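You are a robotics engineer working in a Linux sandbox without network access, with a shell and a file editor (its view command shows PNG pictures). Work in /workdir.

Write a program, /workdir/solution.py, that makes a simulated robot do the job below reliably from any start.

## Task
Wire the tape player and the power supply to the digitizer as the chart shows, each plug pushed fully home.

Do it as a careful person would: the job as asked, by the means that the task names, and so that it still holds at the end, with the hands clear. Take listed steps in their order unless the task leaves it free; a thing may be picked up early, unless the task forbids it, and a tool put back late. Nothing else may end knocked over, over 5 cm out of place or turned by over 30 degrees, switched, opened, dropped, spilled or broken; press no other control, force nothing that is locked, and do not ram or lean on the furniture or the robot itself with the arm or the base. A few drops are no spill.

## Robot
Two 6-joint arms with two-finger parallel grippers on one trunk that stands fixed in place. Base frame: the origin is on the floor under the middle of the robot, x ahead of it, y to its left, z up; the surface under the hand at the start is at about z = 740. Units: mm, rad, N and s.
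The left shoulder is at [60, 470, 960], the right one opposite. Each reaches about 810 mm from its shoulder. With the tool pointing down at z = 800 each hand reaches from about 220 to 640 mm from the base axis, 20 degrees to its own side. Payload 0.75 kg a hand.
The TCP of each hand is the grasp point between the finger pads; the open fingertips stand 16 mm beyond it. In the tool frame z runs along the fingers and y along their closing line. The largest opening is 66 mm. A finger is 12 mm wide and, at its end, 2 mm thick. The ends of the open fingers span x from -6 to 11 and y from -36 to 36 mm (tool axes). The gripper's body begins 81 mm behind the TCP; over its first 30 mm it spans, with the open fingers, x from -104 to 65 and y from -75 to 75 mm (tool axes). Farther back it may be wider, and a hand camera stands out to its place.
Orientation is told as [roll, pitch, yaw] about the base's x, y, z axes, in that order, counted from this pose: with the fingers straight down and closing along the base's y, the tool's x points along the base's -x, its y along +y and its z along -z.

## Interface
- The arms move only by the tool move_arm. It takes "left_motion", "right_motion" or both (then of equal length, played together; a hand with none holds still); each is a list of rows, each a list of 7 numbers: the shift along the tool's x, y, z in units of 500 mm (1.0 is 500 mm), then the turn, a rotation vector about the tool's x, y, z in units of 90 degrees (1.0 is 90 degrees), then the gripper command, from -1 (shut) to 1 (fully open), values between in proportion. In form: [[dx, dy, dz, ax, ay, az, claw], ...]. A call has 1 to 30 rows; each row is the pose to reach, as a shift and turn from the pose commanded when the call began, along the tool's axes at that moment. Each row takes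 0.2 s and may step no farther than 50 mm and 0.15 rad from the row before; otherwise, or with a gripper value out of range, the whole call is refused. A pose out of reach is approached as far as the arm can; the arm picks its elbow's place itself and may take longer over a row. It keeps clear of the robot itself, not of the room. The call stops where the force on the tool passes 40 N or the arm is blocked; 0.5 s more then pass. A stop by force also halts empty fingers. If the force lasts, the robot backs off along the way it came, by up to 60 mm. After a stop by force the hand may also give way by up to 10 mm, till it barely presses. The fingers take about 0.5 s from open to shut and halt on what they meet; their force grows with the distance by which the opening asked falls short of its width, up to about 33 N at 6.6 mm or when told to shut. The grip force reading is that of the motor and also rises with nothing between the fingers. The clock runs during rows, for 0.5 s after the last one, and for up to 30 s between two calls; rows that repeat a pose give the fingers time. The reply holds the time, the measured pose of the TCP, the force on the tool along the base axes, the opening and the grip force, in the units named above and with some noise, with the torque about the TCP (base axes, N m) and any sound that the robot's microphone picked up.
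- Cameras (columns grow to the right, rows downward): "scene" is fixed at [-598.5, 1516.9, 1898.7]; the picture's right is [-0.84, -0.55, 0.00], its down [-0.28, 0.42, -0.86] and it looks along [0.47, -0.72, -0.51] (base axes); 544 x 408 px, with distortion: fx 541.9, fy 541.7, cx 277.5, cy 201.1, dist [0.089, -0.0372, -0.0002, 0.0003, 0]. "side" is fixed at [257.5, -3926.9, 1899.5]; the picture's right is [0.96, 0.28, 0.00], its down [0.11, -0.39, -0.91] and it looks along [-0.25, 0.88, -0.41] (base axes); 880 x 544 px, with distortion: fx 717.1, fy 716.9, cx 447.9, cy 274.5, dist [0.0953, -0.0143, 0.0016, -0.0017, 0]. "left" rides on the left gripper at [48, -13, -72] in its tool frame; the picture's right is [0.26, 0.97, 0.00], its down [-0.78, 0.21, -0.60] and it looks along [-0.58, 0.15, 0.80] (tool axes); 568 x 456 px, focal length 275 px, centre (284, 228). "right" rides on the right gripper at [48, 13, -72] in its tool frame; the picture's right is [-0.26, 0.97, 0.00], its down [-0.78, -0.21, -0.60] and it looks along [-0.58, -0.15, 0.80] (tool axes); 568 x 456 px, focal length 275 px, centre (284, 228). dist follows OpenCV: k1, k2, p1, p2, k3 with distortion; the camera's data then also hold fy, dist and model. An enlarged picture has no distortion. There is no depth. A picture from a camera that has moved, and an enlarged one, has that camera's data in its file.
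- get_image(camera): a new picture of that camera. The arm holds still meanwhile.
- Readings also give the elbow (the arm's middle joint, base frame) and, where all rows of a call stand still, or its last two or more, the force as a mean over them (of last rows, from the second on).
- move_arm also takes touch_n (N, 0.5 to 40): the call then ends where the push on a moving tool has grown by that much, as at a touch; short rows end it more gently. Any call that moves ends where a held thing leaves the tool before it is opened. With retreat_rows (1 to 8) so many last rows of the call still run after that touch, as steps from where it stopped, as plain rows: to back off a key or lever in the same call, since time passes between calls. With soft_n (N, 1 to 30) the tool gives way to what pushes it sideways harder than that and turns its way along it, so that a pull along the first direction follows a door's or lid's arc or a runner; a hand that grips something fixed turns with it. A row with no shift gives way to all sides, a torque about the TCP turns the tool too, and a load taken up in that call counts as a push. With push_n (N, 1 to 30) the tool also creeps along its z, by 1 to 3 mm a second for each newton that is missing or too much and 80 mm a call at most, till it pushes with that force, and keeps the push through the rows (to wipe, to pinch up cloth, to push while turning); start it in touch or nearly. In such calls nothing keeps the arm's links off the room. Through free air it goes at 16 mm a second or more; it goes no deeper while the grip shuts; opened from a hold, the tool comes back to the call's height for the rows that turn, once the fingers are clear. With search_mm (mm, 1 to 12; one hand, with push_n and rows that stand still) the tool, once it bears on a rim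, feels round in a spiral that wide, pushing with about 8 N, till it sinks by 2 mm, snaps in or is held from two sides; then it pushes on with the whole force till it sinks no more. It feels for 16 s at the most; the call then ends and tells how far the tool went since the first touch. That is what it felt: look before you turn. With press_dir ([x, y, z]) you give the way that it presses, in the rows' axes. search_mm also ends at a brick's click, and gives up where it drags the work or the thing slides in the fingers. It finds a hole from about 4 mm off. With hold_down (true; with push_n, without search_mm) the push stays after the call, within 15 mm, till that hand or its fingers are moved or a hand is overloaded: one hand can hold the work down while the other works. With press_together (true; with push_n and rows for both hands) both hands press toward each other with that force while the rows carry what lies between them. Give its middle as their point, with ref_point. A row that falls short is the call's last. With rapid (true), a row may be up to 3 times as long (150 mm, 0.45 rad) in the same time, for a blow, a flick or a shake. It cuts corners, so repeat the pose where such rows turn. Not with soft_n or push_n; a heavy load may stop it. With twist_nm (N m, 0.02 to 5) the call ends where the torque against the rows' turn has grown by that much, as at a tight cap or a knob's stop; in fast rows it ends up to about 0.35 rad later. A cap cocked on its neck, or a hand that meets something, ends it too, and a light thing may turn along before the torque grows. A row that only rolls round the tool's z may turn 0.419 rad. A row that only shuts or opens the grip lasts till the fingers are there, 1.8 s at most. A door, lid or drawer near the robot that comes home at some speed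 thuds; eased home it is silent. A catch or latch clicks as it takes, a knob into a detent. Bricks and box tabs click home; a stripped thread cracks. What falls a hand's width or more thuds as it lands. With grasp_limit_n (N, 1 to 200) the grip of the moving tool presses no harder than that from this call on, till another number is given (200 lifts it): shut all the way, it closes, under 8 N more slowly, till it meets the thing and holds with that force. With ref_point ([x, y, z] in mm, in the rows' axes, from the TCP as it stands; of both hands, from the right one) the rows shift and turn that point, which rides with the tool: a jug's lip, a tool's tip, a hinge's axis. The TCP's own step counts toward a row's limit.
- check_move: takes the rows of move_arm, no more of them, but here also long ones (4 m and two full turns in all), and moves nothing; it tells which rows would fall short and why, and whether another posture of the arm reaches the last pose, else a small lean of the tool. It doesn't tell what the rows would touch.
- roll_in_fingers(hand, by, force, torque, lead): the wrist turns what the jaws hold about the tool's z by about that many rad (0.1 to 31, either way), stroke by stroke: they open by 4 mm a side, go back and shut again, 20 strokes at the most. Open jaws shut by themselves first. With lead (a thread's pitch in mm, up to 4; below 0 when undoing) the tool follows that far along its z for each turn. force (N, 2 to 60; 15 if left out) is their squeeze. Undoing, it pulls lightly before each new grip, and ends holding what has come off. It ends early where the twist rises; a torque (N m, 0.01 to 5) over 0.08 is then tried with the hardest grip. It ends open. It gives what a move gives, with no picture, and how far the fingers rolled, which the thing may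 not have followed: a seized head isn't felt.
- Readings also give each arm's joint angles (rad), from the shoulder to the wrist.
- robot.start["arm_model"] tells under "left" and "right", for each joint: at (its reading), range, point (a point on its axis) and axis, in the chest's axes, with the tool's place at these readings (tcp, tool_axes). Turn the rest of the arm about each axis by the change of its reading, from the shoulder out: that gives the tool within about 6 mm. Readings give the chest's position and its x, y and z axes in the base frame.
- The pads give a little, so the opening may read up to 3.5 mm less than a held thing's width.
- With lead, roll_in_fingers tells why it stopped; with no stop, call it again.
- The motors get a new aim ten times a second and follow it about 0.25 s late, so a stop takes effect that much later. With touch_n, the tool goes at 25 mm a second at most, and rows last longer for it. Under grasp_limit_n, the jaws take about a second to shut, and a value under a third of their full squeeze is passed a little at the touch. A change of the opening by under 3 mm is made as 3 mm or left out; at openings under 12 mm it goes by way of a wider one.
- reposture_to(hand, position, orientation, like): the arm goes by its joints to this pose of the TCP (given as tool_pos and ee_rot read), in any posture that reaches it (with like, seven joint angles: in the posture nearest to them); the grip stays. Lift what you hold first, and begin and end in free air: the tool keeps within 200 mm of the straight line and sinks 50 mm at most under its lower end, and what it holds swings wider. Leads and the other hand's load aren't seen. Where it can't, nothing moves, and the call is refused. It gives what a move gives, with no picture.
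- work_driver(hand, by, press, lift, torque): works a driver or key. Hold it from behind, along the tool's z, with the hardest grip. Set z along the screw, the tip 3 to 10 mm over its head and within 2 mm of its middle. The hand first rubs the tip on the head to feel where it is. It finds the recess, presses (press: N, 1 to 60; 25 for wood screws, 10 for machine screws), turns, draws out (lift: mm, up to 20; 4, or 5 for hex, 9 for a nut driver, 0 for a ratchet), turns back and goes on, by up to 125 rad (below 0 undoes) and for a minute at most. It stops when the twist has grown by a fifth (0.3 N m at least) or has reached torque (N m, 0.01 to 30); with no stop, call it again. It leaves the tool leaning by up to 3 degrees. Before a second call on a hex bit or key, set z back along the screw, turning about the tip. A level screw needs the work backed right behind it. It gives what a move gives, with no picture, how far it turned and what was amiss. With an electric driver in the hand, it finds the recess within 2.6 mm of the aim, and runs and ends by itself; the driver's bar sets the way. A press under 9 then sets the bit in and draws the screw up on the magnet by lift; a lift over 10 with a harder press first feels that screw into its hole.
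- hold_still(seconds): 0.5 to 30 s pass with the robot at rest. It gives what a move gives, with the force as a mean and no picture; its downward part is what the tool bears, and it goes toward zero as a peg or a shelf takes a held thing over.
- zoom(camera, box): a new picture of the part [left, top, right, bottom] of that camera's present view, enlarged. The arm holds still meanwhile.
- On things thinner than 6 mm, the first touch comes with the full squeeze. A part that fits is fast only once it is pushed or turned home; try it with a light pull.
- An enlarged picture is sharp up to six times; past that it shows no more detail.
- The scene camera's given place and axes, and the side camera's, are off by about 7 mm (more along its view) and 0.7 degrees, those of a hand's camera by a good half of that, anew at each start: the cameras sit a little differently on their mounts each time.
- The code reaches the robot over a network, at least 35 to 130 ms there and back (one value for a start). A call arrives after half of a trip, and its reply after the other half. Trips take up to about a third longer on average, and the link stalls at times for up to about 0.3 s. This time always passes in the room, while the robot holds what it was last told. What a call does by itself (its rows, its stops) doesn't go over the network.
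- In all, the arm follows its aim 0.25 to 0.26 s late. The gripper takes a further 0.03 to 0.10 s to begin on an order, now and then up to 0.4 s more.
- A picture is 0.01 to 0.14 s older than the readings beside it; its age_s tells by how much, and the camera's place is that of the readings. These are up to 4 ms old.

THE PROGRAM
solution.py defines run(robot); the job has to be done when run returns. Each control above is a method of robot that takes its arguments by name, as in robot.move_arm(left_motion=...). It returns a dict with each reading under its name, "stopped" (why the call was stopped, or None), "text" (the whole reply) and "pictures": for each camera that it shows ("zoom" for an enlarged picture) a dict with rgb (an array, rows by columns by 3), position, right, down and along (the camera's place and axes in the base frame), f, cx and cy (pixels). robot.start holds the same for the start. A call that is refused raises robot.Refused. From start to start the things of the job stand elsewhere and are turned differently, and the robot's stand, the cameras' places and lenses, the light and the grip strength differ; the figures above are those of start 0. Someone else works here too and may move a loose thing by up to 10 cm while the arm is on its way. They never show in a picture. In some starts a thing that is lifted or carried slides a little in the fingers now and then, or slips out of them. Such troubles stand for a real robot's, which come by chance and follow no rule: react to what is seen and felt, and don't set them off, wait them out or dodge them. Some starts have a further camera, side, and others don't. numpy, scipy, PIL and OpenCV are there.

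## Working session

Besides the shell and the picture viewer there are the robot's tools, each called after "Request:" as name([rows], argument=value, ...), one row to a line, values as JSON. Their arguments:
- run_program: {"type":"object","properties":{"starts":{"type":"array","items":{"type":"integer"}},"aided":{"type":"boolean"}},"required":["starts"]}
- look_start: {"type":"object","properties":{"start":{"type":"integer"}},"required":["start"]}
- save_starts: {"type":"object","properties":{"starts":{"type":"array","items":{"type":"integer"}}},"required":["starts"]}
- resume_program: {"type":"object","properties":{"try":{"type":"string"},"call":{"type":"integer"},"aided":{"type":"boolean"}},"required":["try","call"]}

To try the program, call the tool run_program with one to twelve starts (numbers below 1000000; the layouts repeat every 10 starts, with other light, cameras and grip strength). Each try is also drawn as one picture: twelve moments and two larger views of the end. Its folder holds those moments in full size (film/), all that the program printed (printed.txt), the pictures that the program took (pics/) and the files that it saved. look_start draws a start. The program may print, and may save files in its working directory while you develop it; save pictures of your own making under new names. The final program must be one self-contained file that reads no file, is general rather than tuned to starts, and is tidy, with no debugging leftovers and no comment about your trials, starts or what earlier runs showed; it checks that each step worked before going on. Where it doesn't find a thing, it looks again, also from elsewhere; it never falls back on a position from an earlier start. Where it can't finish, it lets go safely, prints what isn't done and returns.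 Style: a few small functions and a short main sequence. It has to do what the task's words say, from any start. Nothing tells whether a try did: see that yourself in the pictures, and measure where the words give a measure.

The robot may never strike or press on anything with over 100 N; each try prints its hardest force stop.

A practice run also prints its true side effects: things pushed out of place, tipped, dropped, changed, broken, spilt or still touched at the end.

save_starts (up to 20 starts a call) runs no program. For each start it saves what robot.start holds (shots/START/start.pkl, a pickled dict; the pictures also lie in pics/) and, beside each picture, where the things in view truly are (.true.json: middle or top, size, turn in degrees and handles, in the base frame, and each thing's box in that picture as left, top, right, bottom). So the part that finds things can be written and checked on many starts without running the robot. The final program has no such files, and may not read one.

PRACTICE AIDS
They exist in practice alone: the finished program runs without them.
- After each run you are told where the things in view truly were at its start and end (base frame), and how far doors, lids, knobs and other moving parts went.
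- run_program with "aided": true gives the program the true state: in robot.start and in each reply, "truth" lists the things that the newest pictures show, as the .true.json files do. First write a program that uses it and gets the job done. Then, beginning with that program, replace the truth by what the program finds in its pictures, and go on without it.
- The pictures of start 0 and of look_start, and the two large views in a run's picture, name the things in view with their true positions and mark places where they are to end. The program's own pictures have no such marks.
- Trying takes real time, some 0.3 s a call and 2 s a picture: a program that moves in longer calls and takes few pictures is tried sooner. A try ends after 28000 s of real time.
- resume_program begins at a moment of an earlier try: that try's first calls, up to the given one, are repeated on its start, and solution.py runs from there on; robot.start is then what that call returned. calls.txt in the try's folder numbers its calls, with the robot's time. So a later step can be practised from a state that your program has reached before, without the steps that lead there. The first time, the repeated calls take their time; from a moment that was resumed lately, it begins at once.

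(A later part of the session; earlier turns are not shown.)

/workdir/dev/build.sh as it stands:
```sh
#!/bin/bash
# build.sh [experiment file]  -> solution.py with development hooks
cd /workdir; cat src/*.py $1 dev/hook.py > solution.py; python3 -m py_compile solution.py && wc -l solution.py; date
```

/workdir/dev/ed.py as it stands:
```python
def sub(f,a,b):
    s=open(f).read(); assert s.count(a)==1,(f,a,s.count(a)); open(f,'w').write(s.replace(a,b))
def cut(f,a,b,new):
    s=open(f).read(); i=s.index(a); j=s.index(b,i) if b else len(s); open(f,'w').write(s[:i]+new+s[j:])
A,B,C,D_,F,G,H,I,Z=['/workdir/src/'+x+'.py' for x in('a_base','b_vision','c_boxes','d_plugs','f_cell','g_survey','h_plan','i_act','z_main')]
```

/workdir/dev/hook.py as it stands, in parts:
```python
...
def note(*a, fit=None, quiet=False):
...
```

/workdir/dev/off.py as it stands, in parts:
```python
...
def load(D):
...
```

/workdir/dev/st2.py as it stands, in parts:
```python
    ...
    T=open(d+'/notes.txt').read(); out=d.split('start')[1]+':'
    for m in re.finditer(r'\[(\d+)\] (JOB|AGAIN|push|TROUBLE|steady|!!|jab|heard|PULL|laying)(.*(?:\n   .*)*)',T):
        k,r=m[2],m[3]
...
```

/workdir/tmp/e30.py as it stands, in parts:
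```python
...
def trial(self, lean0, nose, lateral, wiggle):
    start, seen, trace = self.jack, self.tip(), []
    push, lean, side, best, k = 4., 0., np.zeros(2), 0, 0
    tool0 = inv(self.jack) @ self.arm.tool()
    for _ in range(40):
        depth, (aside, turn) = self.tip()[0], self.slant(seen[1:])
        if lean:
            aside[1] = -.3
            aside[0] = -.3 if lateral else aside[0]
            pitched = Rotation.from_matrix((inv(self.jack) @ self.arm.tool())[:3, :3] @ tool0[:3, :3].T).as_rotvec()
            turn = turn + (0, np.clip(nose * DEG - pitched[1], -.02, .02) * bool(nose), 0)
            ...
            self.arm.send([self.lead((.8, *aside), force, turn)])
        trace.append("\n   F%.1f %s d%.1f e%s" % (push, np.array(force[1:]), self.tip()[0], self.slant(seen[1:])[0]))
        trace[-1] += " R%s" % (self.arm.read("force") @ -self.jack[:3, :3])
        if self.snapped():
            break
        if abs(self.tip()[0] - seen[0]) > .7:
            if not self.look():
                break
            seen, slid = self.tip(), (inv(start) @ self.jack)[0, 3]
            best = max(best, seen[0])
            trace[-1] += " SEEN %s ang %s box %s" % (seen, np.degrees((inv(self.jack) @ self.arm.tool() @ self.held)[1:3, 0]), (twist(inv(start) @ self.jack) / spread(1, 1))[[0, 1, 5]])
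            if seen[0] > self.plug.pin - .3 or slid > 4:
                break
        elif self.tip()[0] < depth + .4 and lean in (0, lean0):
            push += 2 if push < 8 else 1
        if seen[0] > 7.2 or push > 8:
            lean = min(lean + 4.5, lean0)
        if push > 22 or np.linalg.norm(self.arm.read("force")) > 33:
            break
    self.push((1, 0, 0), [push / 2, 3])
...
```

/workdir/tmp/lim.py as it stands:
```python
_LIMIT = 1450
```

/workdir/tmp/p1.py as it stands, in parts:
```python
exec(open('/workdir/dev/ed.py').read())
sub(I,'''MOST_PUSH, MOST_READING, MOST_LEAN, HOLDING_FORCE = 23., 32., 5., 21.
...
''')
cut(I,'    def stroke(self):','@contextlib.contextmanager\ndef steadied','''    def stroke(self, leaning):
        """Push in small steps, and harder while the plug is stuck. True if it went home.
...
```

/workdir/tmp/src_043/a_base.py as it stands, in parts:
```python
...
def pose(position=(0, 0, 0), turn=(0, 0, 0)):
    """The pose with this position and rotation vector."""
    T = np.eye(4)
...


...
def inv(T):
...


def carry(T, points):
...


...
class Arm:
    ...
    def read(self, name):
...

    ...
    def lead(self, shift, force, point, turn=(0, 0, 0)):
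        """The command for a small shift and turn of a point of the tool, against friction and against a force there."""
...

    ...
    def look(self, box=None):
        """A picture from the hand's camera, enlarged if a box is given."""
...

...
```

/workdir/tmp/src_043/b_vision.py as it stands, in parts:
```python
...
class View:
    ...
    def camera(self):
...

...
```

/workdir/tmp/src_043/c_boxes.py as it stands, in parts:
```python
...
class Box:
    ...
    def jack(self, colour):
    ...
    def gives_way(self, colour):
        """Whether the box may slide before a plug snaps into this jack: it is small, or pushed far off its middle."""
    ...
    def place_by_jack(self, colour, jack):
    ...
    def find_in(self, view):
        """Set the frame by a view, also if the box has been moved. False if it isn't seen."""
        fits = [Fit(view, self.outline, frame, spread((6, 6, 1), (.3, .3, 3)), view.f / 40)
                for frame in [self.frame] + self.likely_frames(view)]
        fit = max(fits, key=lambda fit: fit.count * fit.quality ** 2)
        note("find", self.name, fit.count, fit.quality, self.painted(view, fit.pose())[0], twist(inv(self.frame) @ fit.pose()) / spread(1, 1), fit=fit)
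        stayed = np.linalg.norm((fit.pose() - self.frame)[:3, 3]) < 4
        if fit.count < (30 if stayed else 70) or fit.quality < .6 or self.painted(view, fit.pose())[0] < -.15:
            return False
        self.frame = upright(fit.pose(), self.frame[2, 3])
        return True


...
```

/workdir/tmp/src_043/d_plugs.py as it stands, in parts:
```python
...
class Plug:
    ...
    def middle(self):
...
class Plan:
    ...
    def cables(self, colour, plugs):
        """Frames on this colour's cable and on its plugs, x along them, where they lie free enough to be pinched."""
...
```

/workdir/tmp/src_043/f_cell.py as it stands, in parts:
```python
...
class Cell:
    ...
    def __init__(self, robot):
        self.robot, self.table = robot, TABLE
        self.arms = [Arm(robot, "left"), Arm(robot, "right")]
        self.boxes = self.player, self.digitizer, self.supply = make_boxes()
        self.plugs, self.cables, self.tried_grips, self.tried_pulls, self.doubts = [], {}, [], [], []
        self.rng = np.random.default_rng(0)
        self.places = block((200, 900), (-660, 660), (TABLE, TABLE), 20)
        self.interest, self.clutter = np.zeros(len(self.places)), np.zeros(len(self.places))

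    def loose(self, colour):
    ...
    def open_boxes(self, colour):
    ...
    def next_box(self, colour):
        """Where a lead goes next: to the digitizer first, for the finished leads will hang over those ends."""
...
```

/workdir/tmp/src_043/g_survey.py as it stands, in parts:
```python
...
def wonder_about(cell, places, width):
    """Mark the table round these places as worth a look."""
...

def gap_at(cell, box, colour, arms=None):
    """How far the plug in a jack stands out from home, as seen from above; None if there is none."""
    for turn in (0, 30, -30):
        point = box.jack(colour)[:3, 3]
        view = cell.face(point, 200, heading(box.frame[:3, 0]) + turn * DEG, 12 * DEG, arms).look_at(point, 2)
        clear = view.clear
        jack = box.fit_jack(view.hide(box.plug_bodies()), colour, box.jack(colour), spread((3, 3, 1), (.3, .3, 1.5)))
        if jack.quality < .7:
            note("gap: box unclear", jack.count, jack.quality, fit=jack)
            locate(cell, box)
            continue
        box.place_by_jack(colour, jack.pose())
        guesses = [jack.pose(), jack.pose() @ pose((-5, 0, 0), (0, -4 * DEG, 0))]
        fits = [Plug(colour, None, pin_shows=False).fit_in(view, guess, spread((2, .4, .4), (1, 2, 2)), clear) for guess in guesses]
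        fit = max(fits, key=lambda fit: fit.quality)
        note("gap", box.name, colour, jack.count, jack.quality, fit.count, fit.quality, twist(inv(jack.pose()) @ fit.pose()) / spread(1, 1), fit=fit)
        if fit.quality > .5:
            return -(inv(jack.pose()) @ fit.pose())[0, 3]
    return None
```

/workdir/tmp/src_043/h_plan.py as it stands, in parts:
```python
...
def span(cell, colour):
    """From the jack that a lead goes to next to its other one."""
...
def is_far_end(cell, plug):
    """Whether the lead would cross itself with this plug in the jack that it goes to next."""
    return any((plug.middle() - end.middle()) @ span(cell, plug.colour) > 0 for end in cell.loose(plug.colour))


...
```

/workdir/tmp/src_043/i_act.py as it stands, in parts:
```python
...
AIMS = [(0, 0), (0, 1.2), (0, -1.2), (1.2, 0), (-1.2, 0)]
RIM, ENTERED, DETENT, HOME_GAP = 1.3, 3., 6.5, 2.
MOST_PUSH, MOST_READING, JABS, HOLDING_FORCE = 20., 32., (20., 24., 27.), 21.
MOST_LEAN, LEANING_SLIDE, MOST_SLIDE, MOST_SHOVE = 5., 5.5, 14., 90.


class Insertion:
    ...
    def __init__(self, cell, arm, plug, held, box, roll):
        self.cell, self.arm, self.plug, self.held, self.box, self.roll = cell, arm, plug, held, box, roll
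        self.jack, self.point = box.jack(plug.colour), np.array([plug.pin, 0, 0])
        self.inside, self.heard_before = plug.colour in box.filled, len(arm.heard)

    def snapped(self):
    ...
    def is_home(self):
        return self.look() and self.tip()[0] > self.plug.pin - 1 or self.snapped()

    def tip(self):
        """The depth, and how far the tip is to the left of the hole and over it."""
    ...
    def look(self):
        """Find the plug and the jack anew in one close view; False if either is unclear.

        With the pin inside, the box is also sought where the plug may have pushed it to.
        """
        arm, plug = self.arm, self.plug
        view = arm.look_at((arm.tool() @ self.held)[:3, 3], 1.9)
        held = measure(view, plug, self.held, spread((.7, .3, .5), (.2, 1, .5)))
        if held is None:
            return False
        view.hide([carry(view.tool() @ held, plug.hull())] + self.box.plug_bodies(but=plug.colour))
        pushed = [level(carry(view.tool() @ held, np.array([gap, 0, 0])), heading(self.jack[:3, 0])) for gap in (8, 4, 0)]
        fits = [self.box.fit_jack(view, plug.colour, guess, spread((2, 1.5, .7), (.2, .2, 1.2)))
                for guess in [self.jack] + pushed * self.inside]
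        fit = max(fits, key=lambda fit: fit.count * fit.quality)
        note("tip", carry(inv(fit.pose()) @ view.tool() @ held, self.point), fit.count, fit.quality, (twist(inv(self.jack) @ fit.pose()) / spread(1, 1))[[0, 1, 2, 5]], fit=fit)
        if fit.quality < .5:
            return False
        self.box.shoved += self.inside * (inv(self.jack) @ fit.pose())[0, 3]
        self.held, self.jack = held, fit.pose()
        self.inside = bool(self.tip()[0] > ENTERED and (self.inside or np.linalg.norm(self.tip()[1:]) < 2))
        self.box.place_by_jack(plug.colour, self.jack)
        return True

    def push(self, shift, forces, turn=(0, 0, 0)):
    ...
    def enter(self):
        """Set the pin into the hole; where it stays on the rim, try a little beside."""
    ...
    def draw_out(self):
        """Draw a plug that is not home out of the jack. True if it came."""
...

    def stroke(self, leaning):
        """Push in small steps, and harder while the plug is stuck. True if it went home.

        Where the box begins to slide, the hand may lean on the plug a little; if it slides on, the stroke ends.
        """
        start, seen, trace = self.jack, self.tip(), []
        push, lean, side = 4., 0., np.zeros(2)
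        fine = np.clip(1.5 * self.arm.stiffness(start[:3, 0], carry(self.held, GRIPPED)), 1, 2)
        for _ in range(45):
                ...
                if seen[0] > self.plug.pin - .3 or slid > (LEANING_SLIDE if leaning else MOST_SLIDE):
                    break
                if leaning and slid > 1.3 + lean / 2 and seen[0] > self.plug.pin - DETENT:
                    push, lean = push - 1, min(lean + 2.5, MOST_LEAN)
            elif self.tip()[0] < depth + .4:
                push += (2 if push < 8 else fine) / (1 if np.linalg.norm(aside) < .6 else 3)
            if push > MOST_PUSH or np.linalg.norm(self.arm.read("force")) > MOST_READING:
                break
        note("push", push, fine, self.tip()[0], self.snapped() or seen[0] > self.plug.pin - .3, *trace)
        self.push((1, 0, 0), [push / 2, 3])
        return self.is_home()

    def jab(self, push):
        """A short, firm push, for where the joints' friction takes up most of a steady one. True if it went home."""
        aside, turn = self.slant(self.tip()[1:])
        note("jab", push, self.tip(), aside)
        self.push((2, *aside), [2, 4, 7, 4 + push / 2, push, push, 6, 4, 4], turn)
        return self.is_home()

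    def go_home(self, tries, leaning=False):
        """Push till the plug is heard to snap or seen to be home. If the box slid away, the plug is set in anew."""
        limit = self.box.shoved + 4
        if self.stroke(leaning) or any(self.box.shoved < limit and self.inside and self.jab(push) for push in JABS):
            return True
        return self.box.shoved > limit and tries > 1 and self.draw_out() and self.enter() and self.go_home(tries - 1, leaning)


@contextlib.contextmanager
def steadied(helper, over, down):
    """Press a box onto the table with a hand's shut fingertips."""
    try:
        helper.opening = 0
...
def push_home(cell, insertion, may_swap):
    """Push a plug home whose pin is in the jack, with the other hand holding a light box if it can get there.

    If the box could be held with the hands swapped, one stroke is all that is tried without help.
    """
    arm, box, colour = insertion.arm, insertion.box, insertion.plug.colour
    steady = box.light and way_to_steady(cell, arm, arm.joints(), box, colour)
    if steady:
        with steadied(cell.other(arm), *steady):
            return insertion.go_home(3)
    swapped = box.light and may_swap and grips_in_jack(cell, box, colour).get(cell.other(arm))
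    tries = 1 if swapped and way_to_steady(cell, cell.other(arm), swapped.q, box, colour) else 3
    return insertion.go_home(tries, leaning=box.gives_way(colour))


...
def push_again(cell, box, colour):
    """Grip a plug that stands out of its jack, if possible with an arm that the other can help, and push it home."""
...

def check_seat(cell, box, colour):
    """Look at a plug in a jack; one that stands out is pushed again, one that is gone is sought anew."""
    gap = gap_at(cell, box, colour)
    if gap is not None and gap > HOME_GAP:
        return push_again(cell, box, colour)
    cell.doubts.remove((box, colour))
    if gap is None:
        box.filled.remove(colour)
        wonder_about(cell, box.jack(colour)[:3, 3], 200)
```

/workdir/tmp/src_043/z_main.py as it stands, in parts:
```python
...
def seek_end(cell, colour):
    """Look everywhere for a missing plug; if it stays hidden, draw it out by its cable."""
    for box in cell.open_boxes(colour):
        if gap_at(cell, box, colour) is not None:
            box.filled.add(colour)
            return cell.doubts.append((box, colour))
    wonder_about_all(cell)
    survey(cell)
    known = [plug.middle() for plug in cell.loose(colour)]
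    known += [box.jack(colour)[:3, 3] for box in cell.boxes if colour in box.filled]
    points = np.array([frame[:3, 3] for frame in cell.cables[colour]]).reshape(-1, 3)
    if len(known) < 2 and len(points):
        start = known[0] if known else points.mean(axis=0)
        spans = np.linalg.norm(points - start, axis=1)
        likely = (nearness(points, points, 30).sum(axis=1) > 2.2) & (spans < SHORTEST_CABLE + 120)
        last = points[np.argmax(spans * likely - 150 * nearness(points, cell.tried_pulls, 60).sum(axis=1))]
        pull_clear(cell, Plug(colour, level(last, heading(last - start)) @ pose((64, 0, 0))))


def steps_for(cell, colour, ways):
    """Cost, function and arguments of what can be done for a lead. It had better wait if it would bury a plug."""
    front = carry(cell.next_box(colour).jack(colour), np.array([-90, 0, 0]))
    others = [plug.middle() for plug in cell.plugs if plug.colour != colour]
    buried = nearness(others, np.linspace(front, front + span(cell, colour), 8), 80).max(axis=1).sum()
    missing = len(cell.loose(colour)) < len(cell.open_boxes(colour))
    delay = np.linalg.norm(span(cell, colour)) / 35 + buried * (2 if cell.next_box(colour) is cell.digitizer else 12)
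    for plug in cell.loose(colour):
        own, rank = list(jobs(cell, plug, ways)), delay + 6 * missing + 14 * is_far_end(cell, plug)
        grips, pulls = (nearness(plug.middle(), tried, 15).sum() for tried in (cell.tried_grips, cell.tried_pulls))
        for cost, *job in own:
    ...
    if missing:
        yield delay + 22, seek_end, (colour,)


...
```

View /workdir/tmp/m1.png

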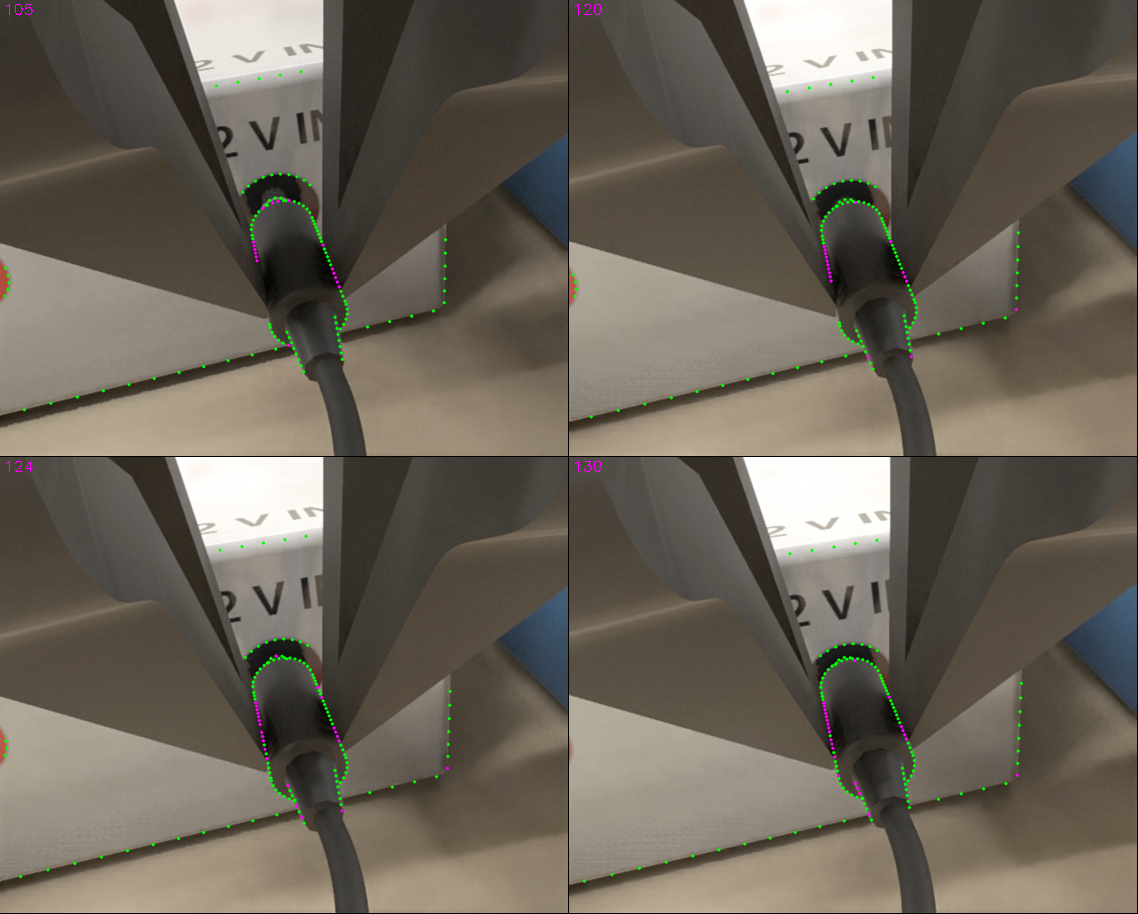

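```bash
cd /workdir && cat > tmp/t42.py <<'EOF'
import sys,glob,re,pickle,numpy as np
num=lambda s:np.array([float(x) for x in re.findall(r'-?\d+\.?\d*(?:e-?\d+)?',s)])
rows=[]
for D in sorted(glob.glob('runs/04[23]_*')):
    T=open(D+'/notes.txt').read(); F=pickle.load(open(D+'/fits.pkl','rb')); eye={}
    for j,rel,pts,good in F: eye[j]=np.linalg.inv(rel)[:3,3]
    out=D.split('start')[1]; last={}
    for blk in re.split(r'(?=\[\d+\] (?:JOB|AGAIN))',T)[1:]:
        h=blk.split('\n')[0]; c=re.search('red|white|yellow|black',h)[0]; b=re.search('tape player|digitizer|power supply',h)
        tips=re.findall(r'\[(\d+)\] tip \[(.*?)\]',blk)
        if b and tips:
            j,t=int(tips[-1][0]),num(tips[-1][1]); e=eye[j]; pin=9.5 if c=='black' else 14.2
            last[b[0],c]=(j,pin-t[0],pin-(t[0]-t[2]*e[0]/e[2]),e[0]/e[2],'S' if 'snap' in blk else 'n')
    for (n,c),(j,a,b,k,s) in sorted(last.items()):
        m=[(int(i),num(v)) for i,q,v in re.findall(rf'\[(\d+)\] gap {n} {c} \S+ \S+ \S+ (\S+) \[(.*?)\]',T) if int(i)>j and float(q)>.5]
        if m:
            i,g=m[0]; e=eye[i]; gc=-(g[0]-g[2]*e[0]/e[2])
            out+=f" {n[0]}{c[0]}{s}{b:4.1f}/{gc:4.1f}"; rows.append((c=='black',a,b,-g[0],gc,k,e[0]/e[2]))
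    print(out)
R=np.array(rows)
for blk in (0,1):
    r=R[R[:,0]==blk]; r=r[np.abs(r[:,3])<4]
    print('black' if blk else 'phono',len(r),'k',np.percentile(r[:,5],[5,50,95]).round(2),np.percentile(r[:,6],[5,50,95]).round(2))
    for nm,i in (('tip',1),('tipc',2),('gap',3),('gapc',4)): print(' ',nm,np.percentile(r[:,i],[5,25,50,75,95]).round(2))
    for a,b in((1,3),(2,3),(1,4),(2,4)): d=r[:,a]-r[:,b]; print('  diff',a,b,np.median(d).round(2),(1.48*np.median(np.abs(d-np.median(d)))).round(2),d.std().round(2))
EOF
python3 tmp/t42.py
```

```text
40 dbS 0.0/-0.2 drS 0.3/ 0.1 dwS 0.7/ 0.3 dyS 0.3/ 0.6 pbS-0.1/ 0.1 trS 0.4/ 0.5 twS 1.8/ 1.1 tyS 0.3/ 0.6
41 dbn 0.8/ 1.2 drS 0.3/ 0.1 dwS 0.2/ 0.1 dyS 0.8/ 0.5 pbS-0.3/-0.1 trS 0.1/ 0.6 twS 1.0/ 0.8 tyS 0.7/ 0.8
42
43
44 dbS-0.5/-0.4 drS-0.2/-0.0 dwS 0.7/-0.1 dyS 0.4/ 0.3 pbn-0.6/-0.2 twS 0.7/ 0.5 tyS 1.1/ 1.9
45
46 dbS-0.5/-0.5 drS 0.3/ 0.9 dwS 0.0/ 0.4 dyS-0.3/ 0.4 pbS-0.9/ 0.1 trS 1.2/ 0.7 twS 1.1/ 1.5 tyS-0.4/ 0.4
47 dbS 0.9/ 1.0 drS-0.3/ 0.0 dwS-0.1/ 1.0 dyS-0.1/ 0.4 pbS-0.6/-0.7 trS 0.4/ 0.4 twS 0.8/ 0.4 tyS 1.4/ 1.5
49
52
55
98 drS 0.0/ 0.2 dwS-0.2/ 0.2 dyS 0.3/ 0.3 trS 0.7/ 0.5 twn 0.8/ 0.8
108
50 dbS-0.1/-0.0 drS 1.4/ 1.1 dwS 1.7/ 1.4 dyS 0.4/ 0.6 pbn-0.0/-0.0 trS 0.4/ 0.4 twn 0.6/ 0.4 tyS 0.3/ 0.7
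51 dbS-0.1/-0.2 drS 0.7/ 0.8 dwS 0.5/ 0.2 dyS-0.5/ 0.3 pbS 0.0/ 0.1 trS 0.3/ 0.6 twS 0.5/ 0.6 tyS 0.5/ 0.6
53 dbS 1.3/ 0.1 drS 0.0/ 0.2 dwS 1.9/ 1.5 dyS-0.1/ 0.5 pbS 1.6/ 0.4 trS 1.4/ 1.8 twS 0.6/ 0.4 tyS 0.6/ 1.3
54 dbn-0.5/-0.1 drS-0.4/-0.1 dwS-0.4/-0.2 dyS-0.1/ 0.1 pbS 0.3/ 0.0 trS 0.2/-0.2 twS 1.0/ 0.4 tyS 0.4/ 0.5
56 dbS-5.9/ 0.1 drS-0.3/ 0.1 dwS 1.3/ 1.0 dyS 0.7/ 0.7 pbS-0.3/-0.5 trS-0.4/ 0.6 twn-0.4/ 0.4 tyS 0.1/ 0.2
59 dbS-0.5/ 0.0 drS 1.3/ 0.8 dwS 0.4/ 0.1 dyS 1.6/ 0.8 pbS 2.3/ 0.7 trS 0.4/ 0.7 twS 1.5/ 1.4 tyS 0.2/ 0.5
62 dbS-0.8/-0.2 drS-0.5/-0.1 dwS 1.3/ 1.0 dyS-0.2/ 0.3 pbS-0.9/-0.8 trS 1.2/ 1.3 twS 0.5/ 0.5 tyS 1.1/ 1.1
63 dbS 1.7/ 0.3 drS-1.3/-0.1 dwS 0.5/ 0.2 dyS 0.5/ 0.2 pbS-0.5/-0.9 twS 0.9/ 0.4
64 dbS-1.1/-0.2 drS-0.3/-0.2 dwS-0.2/ 0.1 dyS-0.6/ 0.1 pbS 1.0/ 0.1 trS 1.1/ 1.0 twS 1.7/ 0.9 tyS-0.5/ 0.7
65 dbS-0.9/ 1.9 drS 0.2/-0.2 dwS 0.2/ 0.4 dyS 0.2/ 0.7 pbS-0.9/-0.2 trS 0.9/ 0.8 twS 2.6/ 0.3
67 dbn 1.4/ 1.8 drS-0.5/ 0.1 dwS-0.1/ 0.2 dyS 0.1/ 0.6 pbn 0.2/-0.6 trS-0.2/ 0.3 twS 0.9/ 0.7 tyS 0.2/ 0.5
phono 97 k [-3.31 -1.62 -1.42] [-1.22 -0.59 -0.52]
  tip [-0.74  0.    0.4   1.2   2.3 ]
  tipc [-0.46 -0.05  0.38  0.85  1.63]
  gap [-0.32  0.2   0.5   0.9   1.62]
  gapc [-0.12  0.24  0.47  0.76  1.44]
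  diff 1 3 -0.0 0.74 0.74
  diff 2 3 -0.1 0.49 0.52
  diff 1 4 -0.01 0.65 0.73
  diff 2 4 -0.1 0.47 0.5
black 32 k [-3.2  -1.55 -1.19] [-0.55 -0.5  -0.39]
  tip [-2.62 -1.7  -0.85 -0.17  2.27]
  tipc [-1.01 -0.56 -0.21  0.42  1.63]
  gap [-0.74 -0.6  -0.35 -0.1   1.25]
  gapc [-0.72 -0.23 -0.02  0.11  1.46]
  diff 1 3 -0.7 0.96 1.5
  diff 2 3 0.18 0.45 1.36
  diff 1 4 -0.94 1.07 1.5
  diff 2 4 -0.1 0.44 1.3
```

```bash
cd /workdir && grep -l "BACK" runs/*/notes.txt; for f in $(grep -l "BACK" runs/*/notes.txt | head -6); do echo $f; grep -h "BACK\|TAP\|heard" $f | cut -c1-170 | head -24; done
```

```text
runs/041_start18/notes.txt
runs/041_start28/notes.txt
runs/041_start38/notes.txt
runs/041_start58/notes.txt
runs/041_start68/notes.txt
runs/041_start8/notes.txt
runs/041_start88/notes.txt
runs/041_start18/notes.txt
[114] TAP 4 False False from [ 3.7 -0.1 0. ] [0.2 0.4] hand [23.3 -1.6 1. ] seen True [10.5 -0.1 -0.2] box [15.7 -2.1 -2.7]
[116] BACK [-15.8 1.4] seen True [-6.7 7.2 8.7] box [-1.6 -0.8 -0.1 0.6]
[126] TAP 1 False False from [ 7.9 -0.2 -0.2] [ 1. -0.7] hand [18.5 1.4 -0.4] seen True [9.7 0.1 0.1] box [16.9 1.4 -2.6]
[128] BACK [-20. -0.7] seen True [-9.9 5.5 8.8] box [-3.3 -1.8 -0.1 0.3]
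[141] TAP 0 False False from [ 8. -0.2 -0.2] [ 0.3 -0.6] hand [12.2 2. -0.3] seen True [10.1 0. 0. ] box [10.1 2.3 -2. ]
[143] BACK [-19.9 -1.7] seen True [-10.5 4.8 9.6] box [-3. -1.5 0.1 0.6]
[150] TAP 3 False False from [ 3.4 -0.2 -0.2] [ 0.4 -0.2] hand [21.2 -4.8 1.7] seen True [ 8.1 -0.5 -0.1] box [16.4 -5.3 2.7]
[152] BACK [-20.2 2.5] seen True [ 7.9 -0.5 -0.3] box [-10.3 -1.6 -0.2 2.4]
[154] BACK [-20.1 4.7] seen True [ 7.7 -0.8 -0.4] box [-17.1 1.6 0.4 2.6]
runs/041_start28/notes.txt
[120] TAP 4 False False from [ 4.9 0.4 -0. ] [-0.2 -0.5] hand [20.7 -2.7 0.4] seen True [9.9 0.4 0.1] box [15.6 -2.5 -2.2]
[122] BACK [-15.6 1.9] seen True [-8.8 7.2 7.5] box [-1. -0.7 -0.2 0.4]
[132] TAP 2 False False from [ 4.6 0.3 -0.2] [ 0.3 -1. ] hand [23.6 -5.3 0. ] seen True [ 9.3 0.4 -0. ] box [18.6 -5.3 -1.6]
[134] BACK [-20.3 4.3] seen True [-12.3 10. 3.9] box [-1.8 -1.4 -0.2 0.7]
[147] heard snap
[148] TAP 0 True False from [ 8.1 0.2 -0. ] [-0.2 -0.8] hand [ 9.7 1.2 -0.4] seen True [14.1 0.7 -0.1] box [ 3.9 1. -0.8]
[150] BACK [-20.3 4.4] seen True [11.7 -0.1 0. ] box [-9.9 -0.1 -0.3 2.3]
[152] BACK [-20.1 7.2] seen True [11.7 0.1 -0.1] box [-11.7 -0.2 0.3 2.1]
runs/041_start38/notes.txt
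[116] TAP 2 False False from [ 3.3 -0.1 -0. ] [0.4 0.6] hand [21.7 -0.6 -0.6] seen True [ 9.2 -0.1 -0.2] box [14.8 -0.4 -2.7]
[118] BACK [-14.8 -0.2] seen True [-9.2 4.3 8.6] box [-0.6 -0.1 0.1 0.2]
[128] TAP 3 False False from [ 3.4 -0.2 0.1] [0.2 0.8] hand [13.8 -2.2 0.4] seen True [ 7.3 -0.3 -0.1] box [ 9.1 -1.9 -0.9]
[130] BACK [-20.1 1. ] seen True [-16.2 4.7 5.7] box [ 0.1 -0.3 0. 0.1]
[140] TAP 1 False False from [ 3.7 -0.2 -0. ] [-0.1 1.1] hand [20.4 2.3 0.7] seen True [9.2 0.3 0.1] box [14.9 2.8 -2.9]
[142] BACK [-19.9 -1.9] seen True [-11.7 3.9 6.4] box [-3.2 -1.5 0.2 0.9]
[158] TAP 0 False False from [ 7.8 -0.2 0. ] [-0.2 -0.5] hand [ 9.5 1.9 -0.4] seen True [10.3 -0.1 0.1] box [ 7.7 2.4 -1.2]
[160] BACK [-19.8 -2.5] seen True [-10.7 1.4 8.6] box [-1.3 -0.2 0.2 -0.3]
[171] heard snap
[172] TAP 4 True False from [ 4.5 -0.2 -0.2] [-0.8 -1.2] hand [16.9 -0.5 1.4] seen True [13.3 -0. 0. ] box [ 7.6 -0.2 -0.3]
[174] BACK [-19.9 -2.4] seen True [12.3 -0. -0. ] box [-11.5 -4.5 -1.1 2.9]
[176] BACK [-20.1 0.2] seen True [11.3 -0.1 0. ] box [-10.5 -2.2 0.1 2.7]
[181] heard pop
[191] TAP 2 False False from [ 4.3 -0.1 -0.2] [0.9 0.2] hand [20. -0.2 0.6] seen True [ 0.2 0.7 -1.8] box [23.9 -1.4 -0.4]
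[200] TAP 3 False False from [ 4.3 -0.1 -0. ] [3. 0.5] hand [10.1 -3.6 -0.3] seen True [ 8.4 -0.1 -0.3] box [ 5.5 -3.7 0.8]
[202] BACK [-20.2 3.9] seen True [-13.2 9. 8.4] box [-2. -1.3 0.4 0.6]
[219] TAP 1 False False from [ 6.1 -0.3 -0.6] [ 0.7 -0. ] hand [15.4 1.1 0.4] seen True [10.4 -0.2 -0.2] box [11.2 1.6 -1.4]
[221] BACK [-20.2 2.9] seen True [-10.7 7.3 9.4] box [-2.2 -0.9 0. 0.3]
[234] TAP 0 False False from [ 8.8 -0.3 -0.3] [1.1 0.3] hand [ 9.4 1.5 -0.5] seen True [10.6 -0.1 0.1] box [ 7.9 1.8 -1.1]
[236] BACK [-20.2 1.9] seen True [-9.9 7.5 10.2] box [-1.2 -0.7 0. 0.1]
[244] TAP 4 False False from [ 4. -0.2 -0.3] [0.8 0.5] hand [15.5 1.3 -0.4] seen True [10.3 -0.3 -0.1] box [ 8.8 1.6 -0.9]
[246] BACK [-20.2 1.1] seen True [-12.8 4.4 5.9] box [-0.7 0.1 -0.1 -0.3]
[254] heard snap
[255] TAP 2 True False from [ 3.5 -0.1 0.1] [-0.1 0.8] hand [22.6 -1.3 0.3] seen True [14.9 -0.4 -0.3] box [10.6 -1.4 -0. ]
runs/041_start58/notes.txt
[130] TAP 4 False False from [ 4.4 -0. 0.1] [ 0. -1.2] hand [21.1 0. -0.9] seen True [10.7 0.1 -0.2] box [13.8 0.4 -2.5]
[132] BACK [-13.8 -1. ] seen True [-4.9 5.3 8. ] box [-1.6 -1.1 -0.1 0.5]
[142] TAP 2 False False from [ 3.9 -0.1 -0. ] [0.1 1.2] hand [25.4 -2.7 -0.5] seen True [ 9.3 -0.1 0.2] box [19.4 -2.6 -2.1]
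[144] BACK [-20.1 0.8] seen True [-10.4 5.1 7.8] box [-1.9 -1.5 -0.3 -0.3]
[156] TAP 0 False False from [ 7.6 -0.1 0.1] [-0.3 -1.1] hand [12.5 1.3 -0.5] seen True [ 9.6 0.1 -0.1] box [10.4 1.7 -2. ]
[158] BACK [-20.1 -0.2] seen True [-11.8 4.9 8.9] box [-0.4 -0.6 -0.2 0.1]
[169] TAP 1 False False from [ 4.5 -0.1 -0.1] [ 0.2 -1.3] hand [20.4 1.3 -0. ] seen True [10.2 0.1 -0.1] box [15.1 1.6 -1.4]
[171] BACK [-20. -1.1] seen True [-10.3 3.5 7.8] box [-2.5 -1.8 -0.3 0.7]
[181] TAP 3 False False from [ 7.5 -0.2 0. ] [-0.1 -0.5] hand [16.7 -2.4 1.1] seen True [ 7.1 -0.2 -0.1] box [16.6 -2.4 0.1]
[183] BACK [-20.2 0.5] seen True [-14.6 3.1 6.1] box [-0.4 -0.3 0. -0.3]
[195] TAP 4 False False from [ 5. -0.2 -0.2] [-0.2 -0.8] hand [18.5 0. 2.2] seen True [10.7 -0.1 -0.3] box [12.4 0.6 -1.4]
[197] BACK [-20.1 -0.2] seen False [-11.2 4.3 7.4] box [ 0. -0. 0. -0.]
[199] BACK [-20.1 -0.2] seen False [-33.6 8.3 15.9] box [ 0. -0. 0. -0.]
runs/041_start68/notes.txt
[118] heard snap
[119] TAP 0 True False from [ 7. -0.2 -0. ] [ 0.2 -0.4] hand [ 7.3 0.3 -0.6] seen True [14. -0.1 -0.1] box [ 0.4 0.2 -0. ]
[122] heard pop
[140] TAP 3 False False from [ 4.5 -0.1 0. ] [ 0.3 -0.8] hand [18.3 -1.7 2.5] seen True [ 3.6 1.7 -0.4] box [17.9 -3.9 -0.1]
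[142] BACK [-16.9 3.6] seen True [-18.3 6. -1.4] box [ 1.8 -0.2 -1. -1.1]
[153] TAP 1 False False from [ 4.6 -0.2 -0. ] [-0.1 -0.4] hand [19. -0.5 0.5] seen True [ 7.6 -0.1 -0. ] box [16.2 -0.6 -2.3]
[155] BACK [-20.2 1.4] seen True [-14. 6.3 8.8] box [-1.3 -1. -0.1 0.4]
[165] TAP 4 False False from [ 4.4 -0.2 0.1] [ 0.3 -0.5] hand [18.4 1.9 0.9] seen True [10. -0. -0.1] box [12.5 1.9 -1.7]
[167] BACK [-20.1 0. ] seen True [-9.8 5.8 7.6] box [-1.6 -0.5 -1. 0.5]
[179] TAP 2 False False from [ 7.4 -0.1 -0.1] [ 0.2 -0.9] hand [13.2 1.4 1.6] seen True [ 9.1 -0. -0.2] box [11.3 1.7 -1.4]
[181] BACK [-20. -0.9] seen True [-10.9 7.7 9.2] box [-3.4 -2.9 -1.2 1. ]
[195] TAP 0 False False from [ 8. -0.1 -0.1] [0.9 0.4] hand [ 9. 2.2 -0.1] seen True [8.8 0.1 0.1] box [ 8.3 2.5 -1.4]
[197] BACK [-20. -1.2] seen True [-11.1 5.1 8.2] box [-3. -2.1 -0.3 0.9]
[207] TAP 3 False False from [ 3.2 -0.2 -0.2] [0.5 0. ] hand [10.2 -6. 1.1] seen True [ 7.8 -0.2 -0.1] box [ 5.3 -5.7 1.6]
[209] BACK [-20.3 1.8] seen True [-10.8 6.9 8.4] box [-4.5 -2.8 -0.4 1.3]
[220] TAP 1 False False from [ 7.9 -0.1 -0.1] [0.3 0.4] hand [13.3 1.4 0.4] seen True [10.2 0. -0. ] box [11.2 1.7 -1.5]
[222] BACK [-20.3 1.9] seen True [-11.7 6.1 10.4] box [-0.5 -0.1 -0.4 0.2]
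[234] TAP 4 False False from [ 5. -0.2 -0.1] [0.1 0. ] hand [18. -1.6 0.3] seen True [ 9.1 -0.2 -0. ] box [13.1 -1.5 0.2]
[236] BACK [-20.3 1.9] seen True [-12. 8.5 9.9] box [-2.1 -1.2 -0.6 0.8]
[251] heard snap
[252] TAP 2 True False from [ 7.6 -0.1 -0. ] [-0.1 0.2] hand [15.3 0.5 0.6] seen True [13.6 0.1 0.1] box [ 8.7 0.6 -1.3]
[254] BACK [-20.3 1.5] seen True [11.6 -0. 0.1] box [-10.7 -2.7 -0.8 2.7]
[255] heard pop
[256] BACK [-20.2 3.3] seen True [ 6.8 1.5 -0.5] box [-19. 4.7 4. 2.1]
runs/041_start8/notes.txt
[121] TAP 0 False False from [ 7.6 -0.2 0.2] [-0.7 0.3] hand [ 2. 0. -1.5] seen True [ 8.3 -0.2 0.3] box [ 0.7 0.4 -0.3]
[137] TAP 1 False False from [ 7. -0.2 0.3] [-0.5 -0.6] hand [23.3 0.1 1. ] seen True [ 9.4 -0.1 0.1] box [21.1 0.1 -3.2]
[139] BACK [-19.9 -1.5] seen True [-10.5 6.4 8.8] box [-3.6 -2.4 -0.7 0.5]
[150] TAP 4 False False from [ 7.4 -0.1 0.3] [0.4 0.3] hand [15.2 -1.1 1.7] seen True [ 9.7 -0.2 0.1] box [12.5 -1.7 -1.9]
[152] BACK [-20.1 1.1] seen False [-14.1 3.4 2.4] box [-0. 0. 0. -0.]
[154] BACK [-20.1 1.1] seen False [-37.1 10.1 11. ] box [-0. 0. 0. -0.]
```

```bash
cd /workdir && cat > tmp/t43.py <<'EOF'
import pickle,glob,numpy as np
np.set_printoptions(precision=0,suppress=True,linewidth=200)
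for D in ['runs/043_start108']+sorted(glob.glob('runs/044_start*8')):
    log=pickle.load(open(D+'/log.pkl','rb'))
    for e in (log[90],log[-1]):
        B=e[3]['boxes']
        print(D[-12:],*[ (b[:2,3],round(np.degrees(np.arctan2(b[1,0],b[0,0])))) for b in B], 'corner dist',np.linalg.norm((B[1]@[15,105,75,1])[:3]-(60,470,960)).round())
    print([ (t['name'],t['centre'],t.get('size'),t.get('yaw')) for t in (log[0][2].get('truth') or []) if 'plug' not in t['name']])
EOF
python3 tmp/t43.py; ls runs/043_start108; grep -i -A12 "side eff\|truly\|at the end" runs/043_start108/*.txt | head -50
```

```text
043_start108 (array([693., -26.]), -49) (array([ 453., -269.]), -52) (array([ 303., -414.]), -44) corner dist 852.0
043_start108 (array([693., -26.]), -49) (array([ 495., -326.]), -58) (array([ 303., -414.]), -44) corner dist 934.0
[('yellow lead', [447.0, -150.0, 743.0], None, None), ('white lead', [449.0, 35.0, 744.0], None, None), ('red lead', [409.0, -26.0, 743.0], None, None), ('black lead', [384.0, -175.0, 743.0], None, None), ('digitizer', [492.0, -325.0, 777.0], [240.0, 140.0, 75.0], -141.0), ('power supply', [349.0, -464.0, 777.0], [110.0, 140.0, 75.0], -134.0), ('wiring chart', [573.0, -569.0, 882.0], [420.0, 162.0, 284.0], -134.0)]
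044_start108 (array([693., -26.]), -49) (array([ 453., -270.]), -52) (array([ 302., -414.]), -44) corner dist 853.0
044_start108 (array([693., -26.]), -49) (array([ 487., -304.]), -63) (array([ 302., -414.]), -44) corner dist 919.0
[('yellow lead', [447.0, -150.0, 743.0], None, None), ('white lead', [449.0, 35.0, 744.0], None, None), ('red lead', [409.0, -26.0, 743.0], None, None), ('black lead', [384.0, -175.0, 743.0], None, None), ('digitizer', [492.0, -325.0, 777.0], [240.0, 140.0, 75.0], -141.0), ('power supply', [349.0, -464.0, 777.0], [110.0, 140.0, 75.0], -134.0), ('wiring chart', [573.0, -569.0, 882.0], [420.0, 162.0, 284.0], -134.0)]
/044_start18 (array([692., -26.]), -49) (array([ 452., -269.]), -52) (array([ 302., -413.]), -44) corner dist 852.0
/044_start18 (array([692., -26.]), -49) (array([ 468., -281.]), -57) (array([ 302., -413.]), -44) corner dist 881.0
[('yellow lead', [447.0, -150.0, 743.0], None, None), ('white lead', [449.0, 35.0, 744.0], None, None), ('red lead', [409.0, -26.0, 743.0], None, None), ('black lead', [384.0, -175.0, 743.0], None, None), ('digitizer', [492.0, -325.0, 777.0], [240.0, 140.0, 75.0], -141.0), ('power supply', [349.0, -464.0, 777.0], [110.0, 140.0, 75.0], -134.0), ('wiring chart', [573.0, -569.0, 882.0], [420.0, 162.0, 284.0], -134.0)]
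/044_start28 (array([692., -26.]), -49) (array([ 452., -269.]), -52) (array([ 302., -414.]), -44) corner dist 852.0
/044_start28 (array([692., -26.]), -49) (array([ 481., -296.]), -63) (array([ 302., -414.]), -44) corner dist 910.0
[('yellow lead', [447.0, -150.0, 743.0], None, None), ('white lead', [449.0, 35.0, 744.0], None, None), ('red lead', [409.0, -26.0, 743.0], None, None), ('black lead', [384.0, -175.0, 743.0], None, None), ('digitizer', [492.0, -325.0, 777.0], [240.0, 140.0, 75.0], -141.0), ('power supply', [349.0, -464.0, 777.0], [110.0, 140.0, 75.0], -134.0)]
/044_start48 (array([692., -25.]), -49) (array([ 452., -268.]), -52) (array([ 302., -413.]), -44) corner dist 851.0
/044_start48 (array([692., -25.]), -49) (array([ 454., -269.]), -52) (array([ 302., -413.]), -44) corner dist 853.0
[('yellow lead', [447.0, -150.0, 743.0], None, None), ('white lead', [449.0, 35.0, 744.0], None, None), ('red lead', [409.0, -26.0, 743.0], None, None), ('black lead', [384.0, -175.0, 743.0], None, None), ('digitizer', [492.0, -324.0, 777.0], [240.0, 140.0, 75.0], -141.0), ('power supply', [349.0, -464.0, 777.0], [110.0, 140.0, 75.0], -134.0)]
calls.txt
film
film.png
fits.pkl
log.pkl
notes.txt
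pics
printed.txt
solution.py
```

```bash
cd /workdir && cat > tmp/ed1.py <<'EOF'
exec(open('dev/ed.py').read())
sub(G,'''def gap_at(cell, box, colour, arms=None):''','''def depth_in(jack, point, camera):
    """How deep a point on a jack's axis is. If it seems to lie off the axis, the camera has misjudged its range."""
    point, eye = carry(inv(jack), np.array([point, camera[:3, 3]]))
    sight = point - eye
    return point[0] - sight[0] * (point[1:] @ sight[1:]) / (sight[1:] @ sight[1:])


def gap_at(cell, box, colour, arms=None):''')
sub(G,'''            return -(inv(jack.pose()) @ fit.pose())[0, 3]''','''            note("GAP", box.name, colour, -depth_in(jack.pose(), fit.pose()[:3, 3], view.camera()))
            return -depth_in(jack.pose(), fit.pose()[:3, 3], view.camera())''')
sub(I,'''RIM, ENTERED, DETENT, HOME_GAP = 1.3, 3., 6.5, 2.
MOST_PUSH, MOST_READING, JABS, HOLDING_FORCE = 20., 32., (20., 24., 27.), 21.
MOST_LEAN, LEANING_SLIDE, MOST_SLIDE, MOST_SHOVE = 5., 5.5, 14., 90.
''','''RIM, ENTERED, DETENT = 1.3, 3., 6.5
TIGHT_GAP, HOME_GAP, WIDEST_GAP = .7, 1.1, 2.
MOST_PUSH, MOST_READING, HOLDING_FORCE = 20., 32., 21.
JABS, LAST_JABS = (20., 24., 27.), (15., 19.)
MOST_LEAN, LEANING_SLIDE, MOST_SLIDE, MOST_SHOVE = 5., 5.5, 14., 115.
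''')
sub(I,'''        self.jack, self.point = box.jack(plug.colour), np.array([plug.pin, 0, 0])
''','''        self.jack = self.start = box.jack(plug.colour)
        self.point = np.array([plug.pin, 0, 0])
''')
sub(I,'''        return self.look() and self.tip()[0] > self.plug.pin - 1 or self.snapped()
''','''        return self.look() and self.gap() < HOME_GAP or self.snapped()

    def gap(self):
        tool = self.arm.tool()
        return self.plug.pin - depth_in(self.jack, carry(tool @ self.held, self.point), tool @ self.arm.mount)

    def slid(self):
        """How far the jack has gone along with the plug since the push began."""
        return (inv(self.start) @ self.jack)[0, 3]
''')
sub(I,'''        self.box.shoved += self.inside * (inv(self.jack) @ fit.pose())[0, 3]
        self.held, self.jack = held, fit.pose()
        self.inside = bool(self.tip()[0] > ENTERED and (self.inside or np.linalg.norm(self.tip()[1:]) < 2))
        self.box.place_by_jack(plug.colour, self.jack)
        return True
''','''        before, self.held, self.jack = self.box.frame, held, fit.pose()
        self.box.place_by_jack(plug.colour, self.jack)
        self.box.shoved += self.inside * (inv(before) @ self.box.frame)[0, 3]
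        self.inside = bool(self.tip()[0] > ENTERED and (self.inside or np.linalg.norm(self.tip()[1:]) < 2))
        return True
''')
sub(I,"def stroke(self, leaning):","def stroke(self):")
sub(I,'''        start, seen, trace = self.jack, self.tip(), []
''','''        start, seen, trace, leaning = self.jack, self.tip(), [], self.box.gives_way(self.plug.colour)
''')
sub(I,'''                seen, slid = self.tip(), (inv(start) @ self.jack)[0, 3]
''','''                seen, slid = self.tip(), self.slid()
''')
sub(I,"if seen[0] > self.plug.pin - .3 or slid >","if self.gap() < TIGHT_GAP or slid >")
sub(I,"self.snapped() or seen[0] > self.plug.pin - .3, *trace)","self.snapped() or self.gap() < TIGHT_GAP, *trace)")
cut(I,"    def go_home(self","\n\n@contextlib.contextmanager\ndef steadied",'''    def finish(self):
        """The snap comes a little before home, so push on while the plug stands out and the box stays."""
        self.start = self.jack
        for push in LAST_JABS:
            if self.inside and self.gap() > TIGHT_GAP and self.slid() < 1.5:
                self.jab(push)
        note("FINISHED", self.gap(), self.slid())
        return True

    def go_home(self, tries):
        """Push till the plug is heard to snap or seen to be home. If the box slid away, the plug is set in anew."""
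        self.start = self.jack
        if self.stroke() or any(self.slid() < 4 and self.inside and self.jab(push) for push in JABS):
            return self.finish()
        return self.slid() > 4 and tries > 1 and self.draw_out() and self.enter() and self.go_home(tries - 1)
''')
sub(I,'note("jab", push, self.tip(), aside)','note("jab", push, self.tip(), aside, self.gap())')
sub(I,"return insertion.go_home(tries, leaning=box.gives_way(colour))","return insertion.go_home(tries)")
cut(I,"def check_seat",None,'''def check_seat(cell, box, colour):
    """Look at a plug in a jack; one that is gone is sought anew. One that stands out is pushed again, if barely, once."""
    gap = gap_at(cell, box, colour)
    if gap is not None and gap > (WIDEST_GAP if (box, colour) in cell.tried_seats else HOME_GAP):
        cell.tried_seats += [(box, colour)] * bool(gap < WIDEST_GAP)
        return push_again(cell, box, colour)
    cell.doubts.remove((box, colour))
    if gap is None:
        box.filled.remove(colour)
        wonder_about(cell, box.jack(colour)[:3, 3], 200)
''')
sub(F,'''        self.plugs, self.cables, self.tried_grips, self.tried_pulls, self.doubts = [], {}, [], [], []
''','''        self.plugs, self.cables, self.doubts = [], {}, []
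        self.tried_grips, self.tried_pulls, self.tried_seats, self.sought = [], [], [], []
''')
sub(H,'''    return any((plug.middle() - end.middle()) @ span(cell, plug.colour) > 0 for end in cell.loose(plug.colour))
''','''    lead = [end.middle() for end in cell.loose(plug.colour)]
    if len(lead) < len(cell.open_boxes(plug.colour)):
        lead += [frame[:3, 3] for frame in cell.cables[plug.colour]]
    return (plug.middle() - np.mean(lead, axis=0)) @ span(cell, plug.colour) > 0
''')
sub(Z,'''    for box in cell.open_boxes(colour):
        if gap_at''','''    cell.sought.append(colour)
    for box in cell.open_boxes(colour):
        if gap_at''')
sub(Z,'''    """Cost, function and arguments of what can be done for a lead. It had better wait if it would bury a plug."""
''','''    """Cost, function and arguments of what can be done for a lead.

    It had better wait if it would bury a plug, and the short lead had better start before the long ones bury it.
    """
''')
sub(Z,'''    delay = np.linalg.norm(span(cell, colour)) / 35 + buried * (2 if cell.next_box(colour) is cell.digitizer else 12)
''','''    delay = np.linalg.norm(span(cell, colour)) / 35
    delay += 2 * buried - 16 * (colour == "black") if cell.next_box(colour) is cell.digitizer else 12 * buried
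''')
sub(Z,"yield delay + 22, seek_end","yield delay + 22 + 6 * cell.sought.count(colour), seek_end")
sub(C,"(30 if stayed else 70)","(30 if stayed else 45 if self.width < 150 else 70)")
EOF
python3 tmp/ed1.py && sed -i 's/elif k==.jab.: out+=f. j{num(r)\[0\]:.0f}./elif k=="jab": out+=f" j{num(r)[0]:.0f}"\n        elif k=="FINISHED": out+=f" ={num(r)[0]:.1f}"/; s/|PULL|laying)/|PULL|laying|FINISHED)/' dev/st2.py && cat >> dev/st2.py <<'EOF'
    G={}
    for n,c,g in re.findall(r'GAP (tape player|digitizer|power supply) (\w+) (\S+)',T): G.setdefault(n[0]+c[0],[]).append(g[:4])
    print('     gaps',*[k+' '+'>'.join(v) for k,v in sorted(G.items())],'|',open(d+'/printed.txt').read().strip()[-110:])
EOF
echo "_LIMIT = 1900" > tmp/lim.py; dev/build.sh tmp/lim.py; cat tmp/t40.py; python3 tmp/t40.py 2>&1 | tail -30
```

```text
1997 solution.py
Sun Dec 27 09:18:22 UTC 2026
exec(open('/workdir/dev/off.py').read())
for D in sorted(glob.glob('/workdir/runs/043_*')):
    T=open(D+'/notes.txt').read(); i=int(re.search(r'\[(\d+)\] STEP',T)[1])
    log=pickle.load(open(D+'/log.pkl','rb')); cell,_=at(D,i+1,log)
    due=colours_due(cell); out=D.split('start')[1]+' due '+''.join(c[0] for c in due)+' | '
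    for colour in 'black','yellow':
        ways=ways_to_insert(cell,cell.digitizer,colour)
        for p in cell.loose(colour):
            S=[s for s in steps_for(cell,colour,ways) if s[2][0] is p]
            w=cheapest(s for s in S if s[1] is wire); pl=cheapest(s for s in S if s[1] is pull_clear)
            out+=f"{colour[0]}{p.middle()[:2].round().astype(int)}{'far' if is_far_end(cell,p) else ''}{' cov' if p.covered else ' cr' if p.crowded else ''} "+(f"W{w[0]:.0f}{w[2][1].side[0]}{'' if w[2][3] is not None else 'h'} " if w else '')+f"P{pl[0]:.0f}; "
    print(out, len(cell.plugs))
108 due ywrb | b[ 263 -320]far W11r P22; b[512 -28] cov W5r P-0; y[ 328 -322] W8r P24; y[573  23]far W24r P38;  8
50 due ywrb | b[422  57] W-7r P9; b[ 447 -327]far W7r P23; y[383 -68] W8l P24; y[437 353]far W23l P38;  8
51 due ywrb | b[ 330 -279]far W6r P23; b[433  68] W-8r P9; y[457 219]far W25l P38; y[ 361 -174] W8r P24;  8
53 due ywrb | b[462 189] W-8l P6; b[ 289 -152]far W4r P20; y[363  87] cov W20l P14; y[724 273]far W22l P36;  8
54 due ywrb | b[ 244 -176]far W7r P22; b[576  14] P-0; y[358 -35] cr W11l P23; y[662 256]far W23l P37;  8
56 due ywrb | b[455 141] W-3r P8; b[ 424 -240]far W5r P22; y[ 411 -121] cr W9r P24; y[410 296]far W22l P38;  8
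59 due ywrb | b[ 391 -309]far W6r P22; b[457  71] W-7r P8; y[439 391]far W23l P38; y[389 -29] W8l P24;  8
Traceback (most recent call last):
  File "/workdir/tmp/t40.py", line 9, in <module>
    S=[s for s in steps_for(cell,colour,ways) if s[2][0] is p]
                  ~~~~~~~~~^^^^^^^^^^^^^^^^^^
  File "<string>", line 1870, in steps_for
  File "<string>", line 1298, in is_far_end
KeyError: 'black'
```

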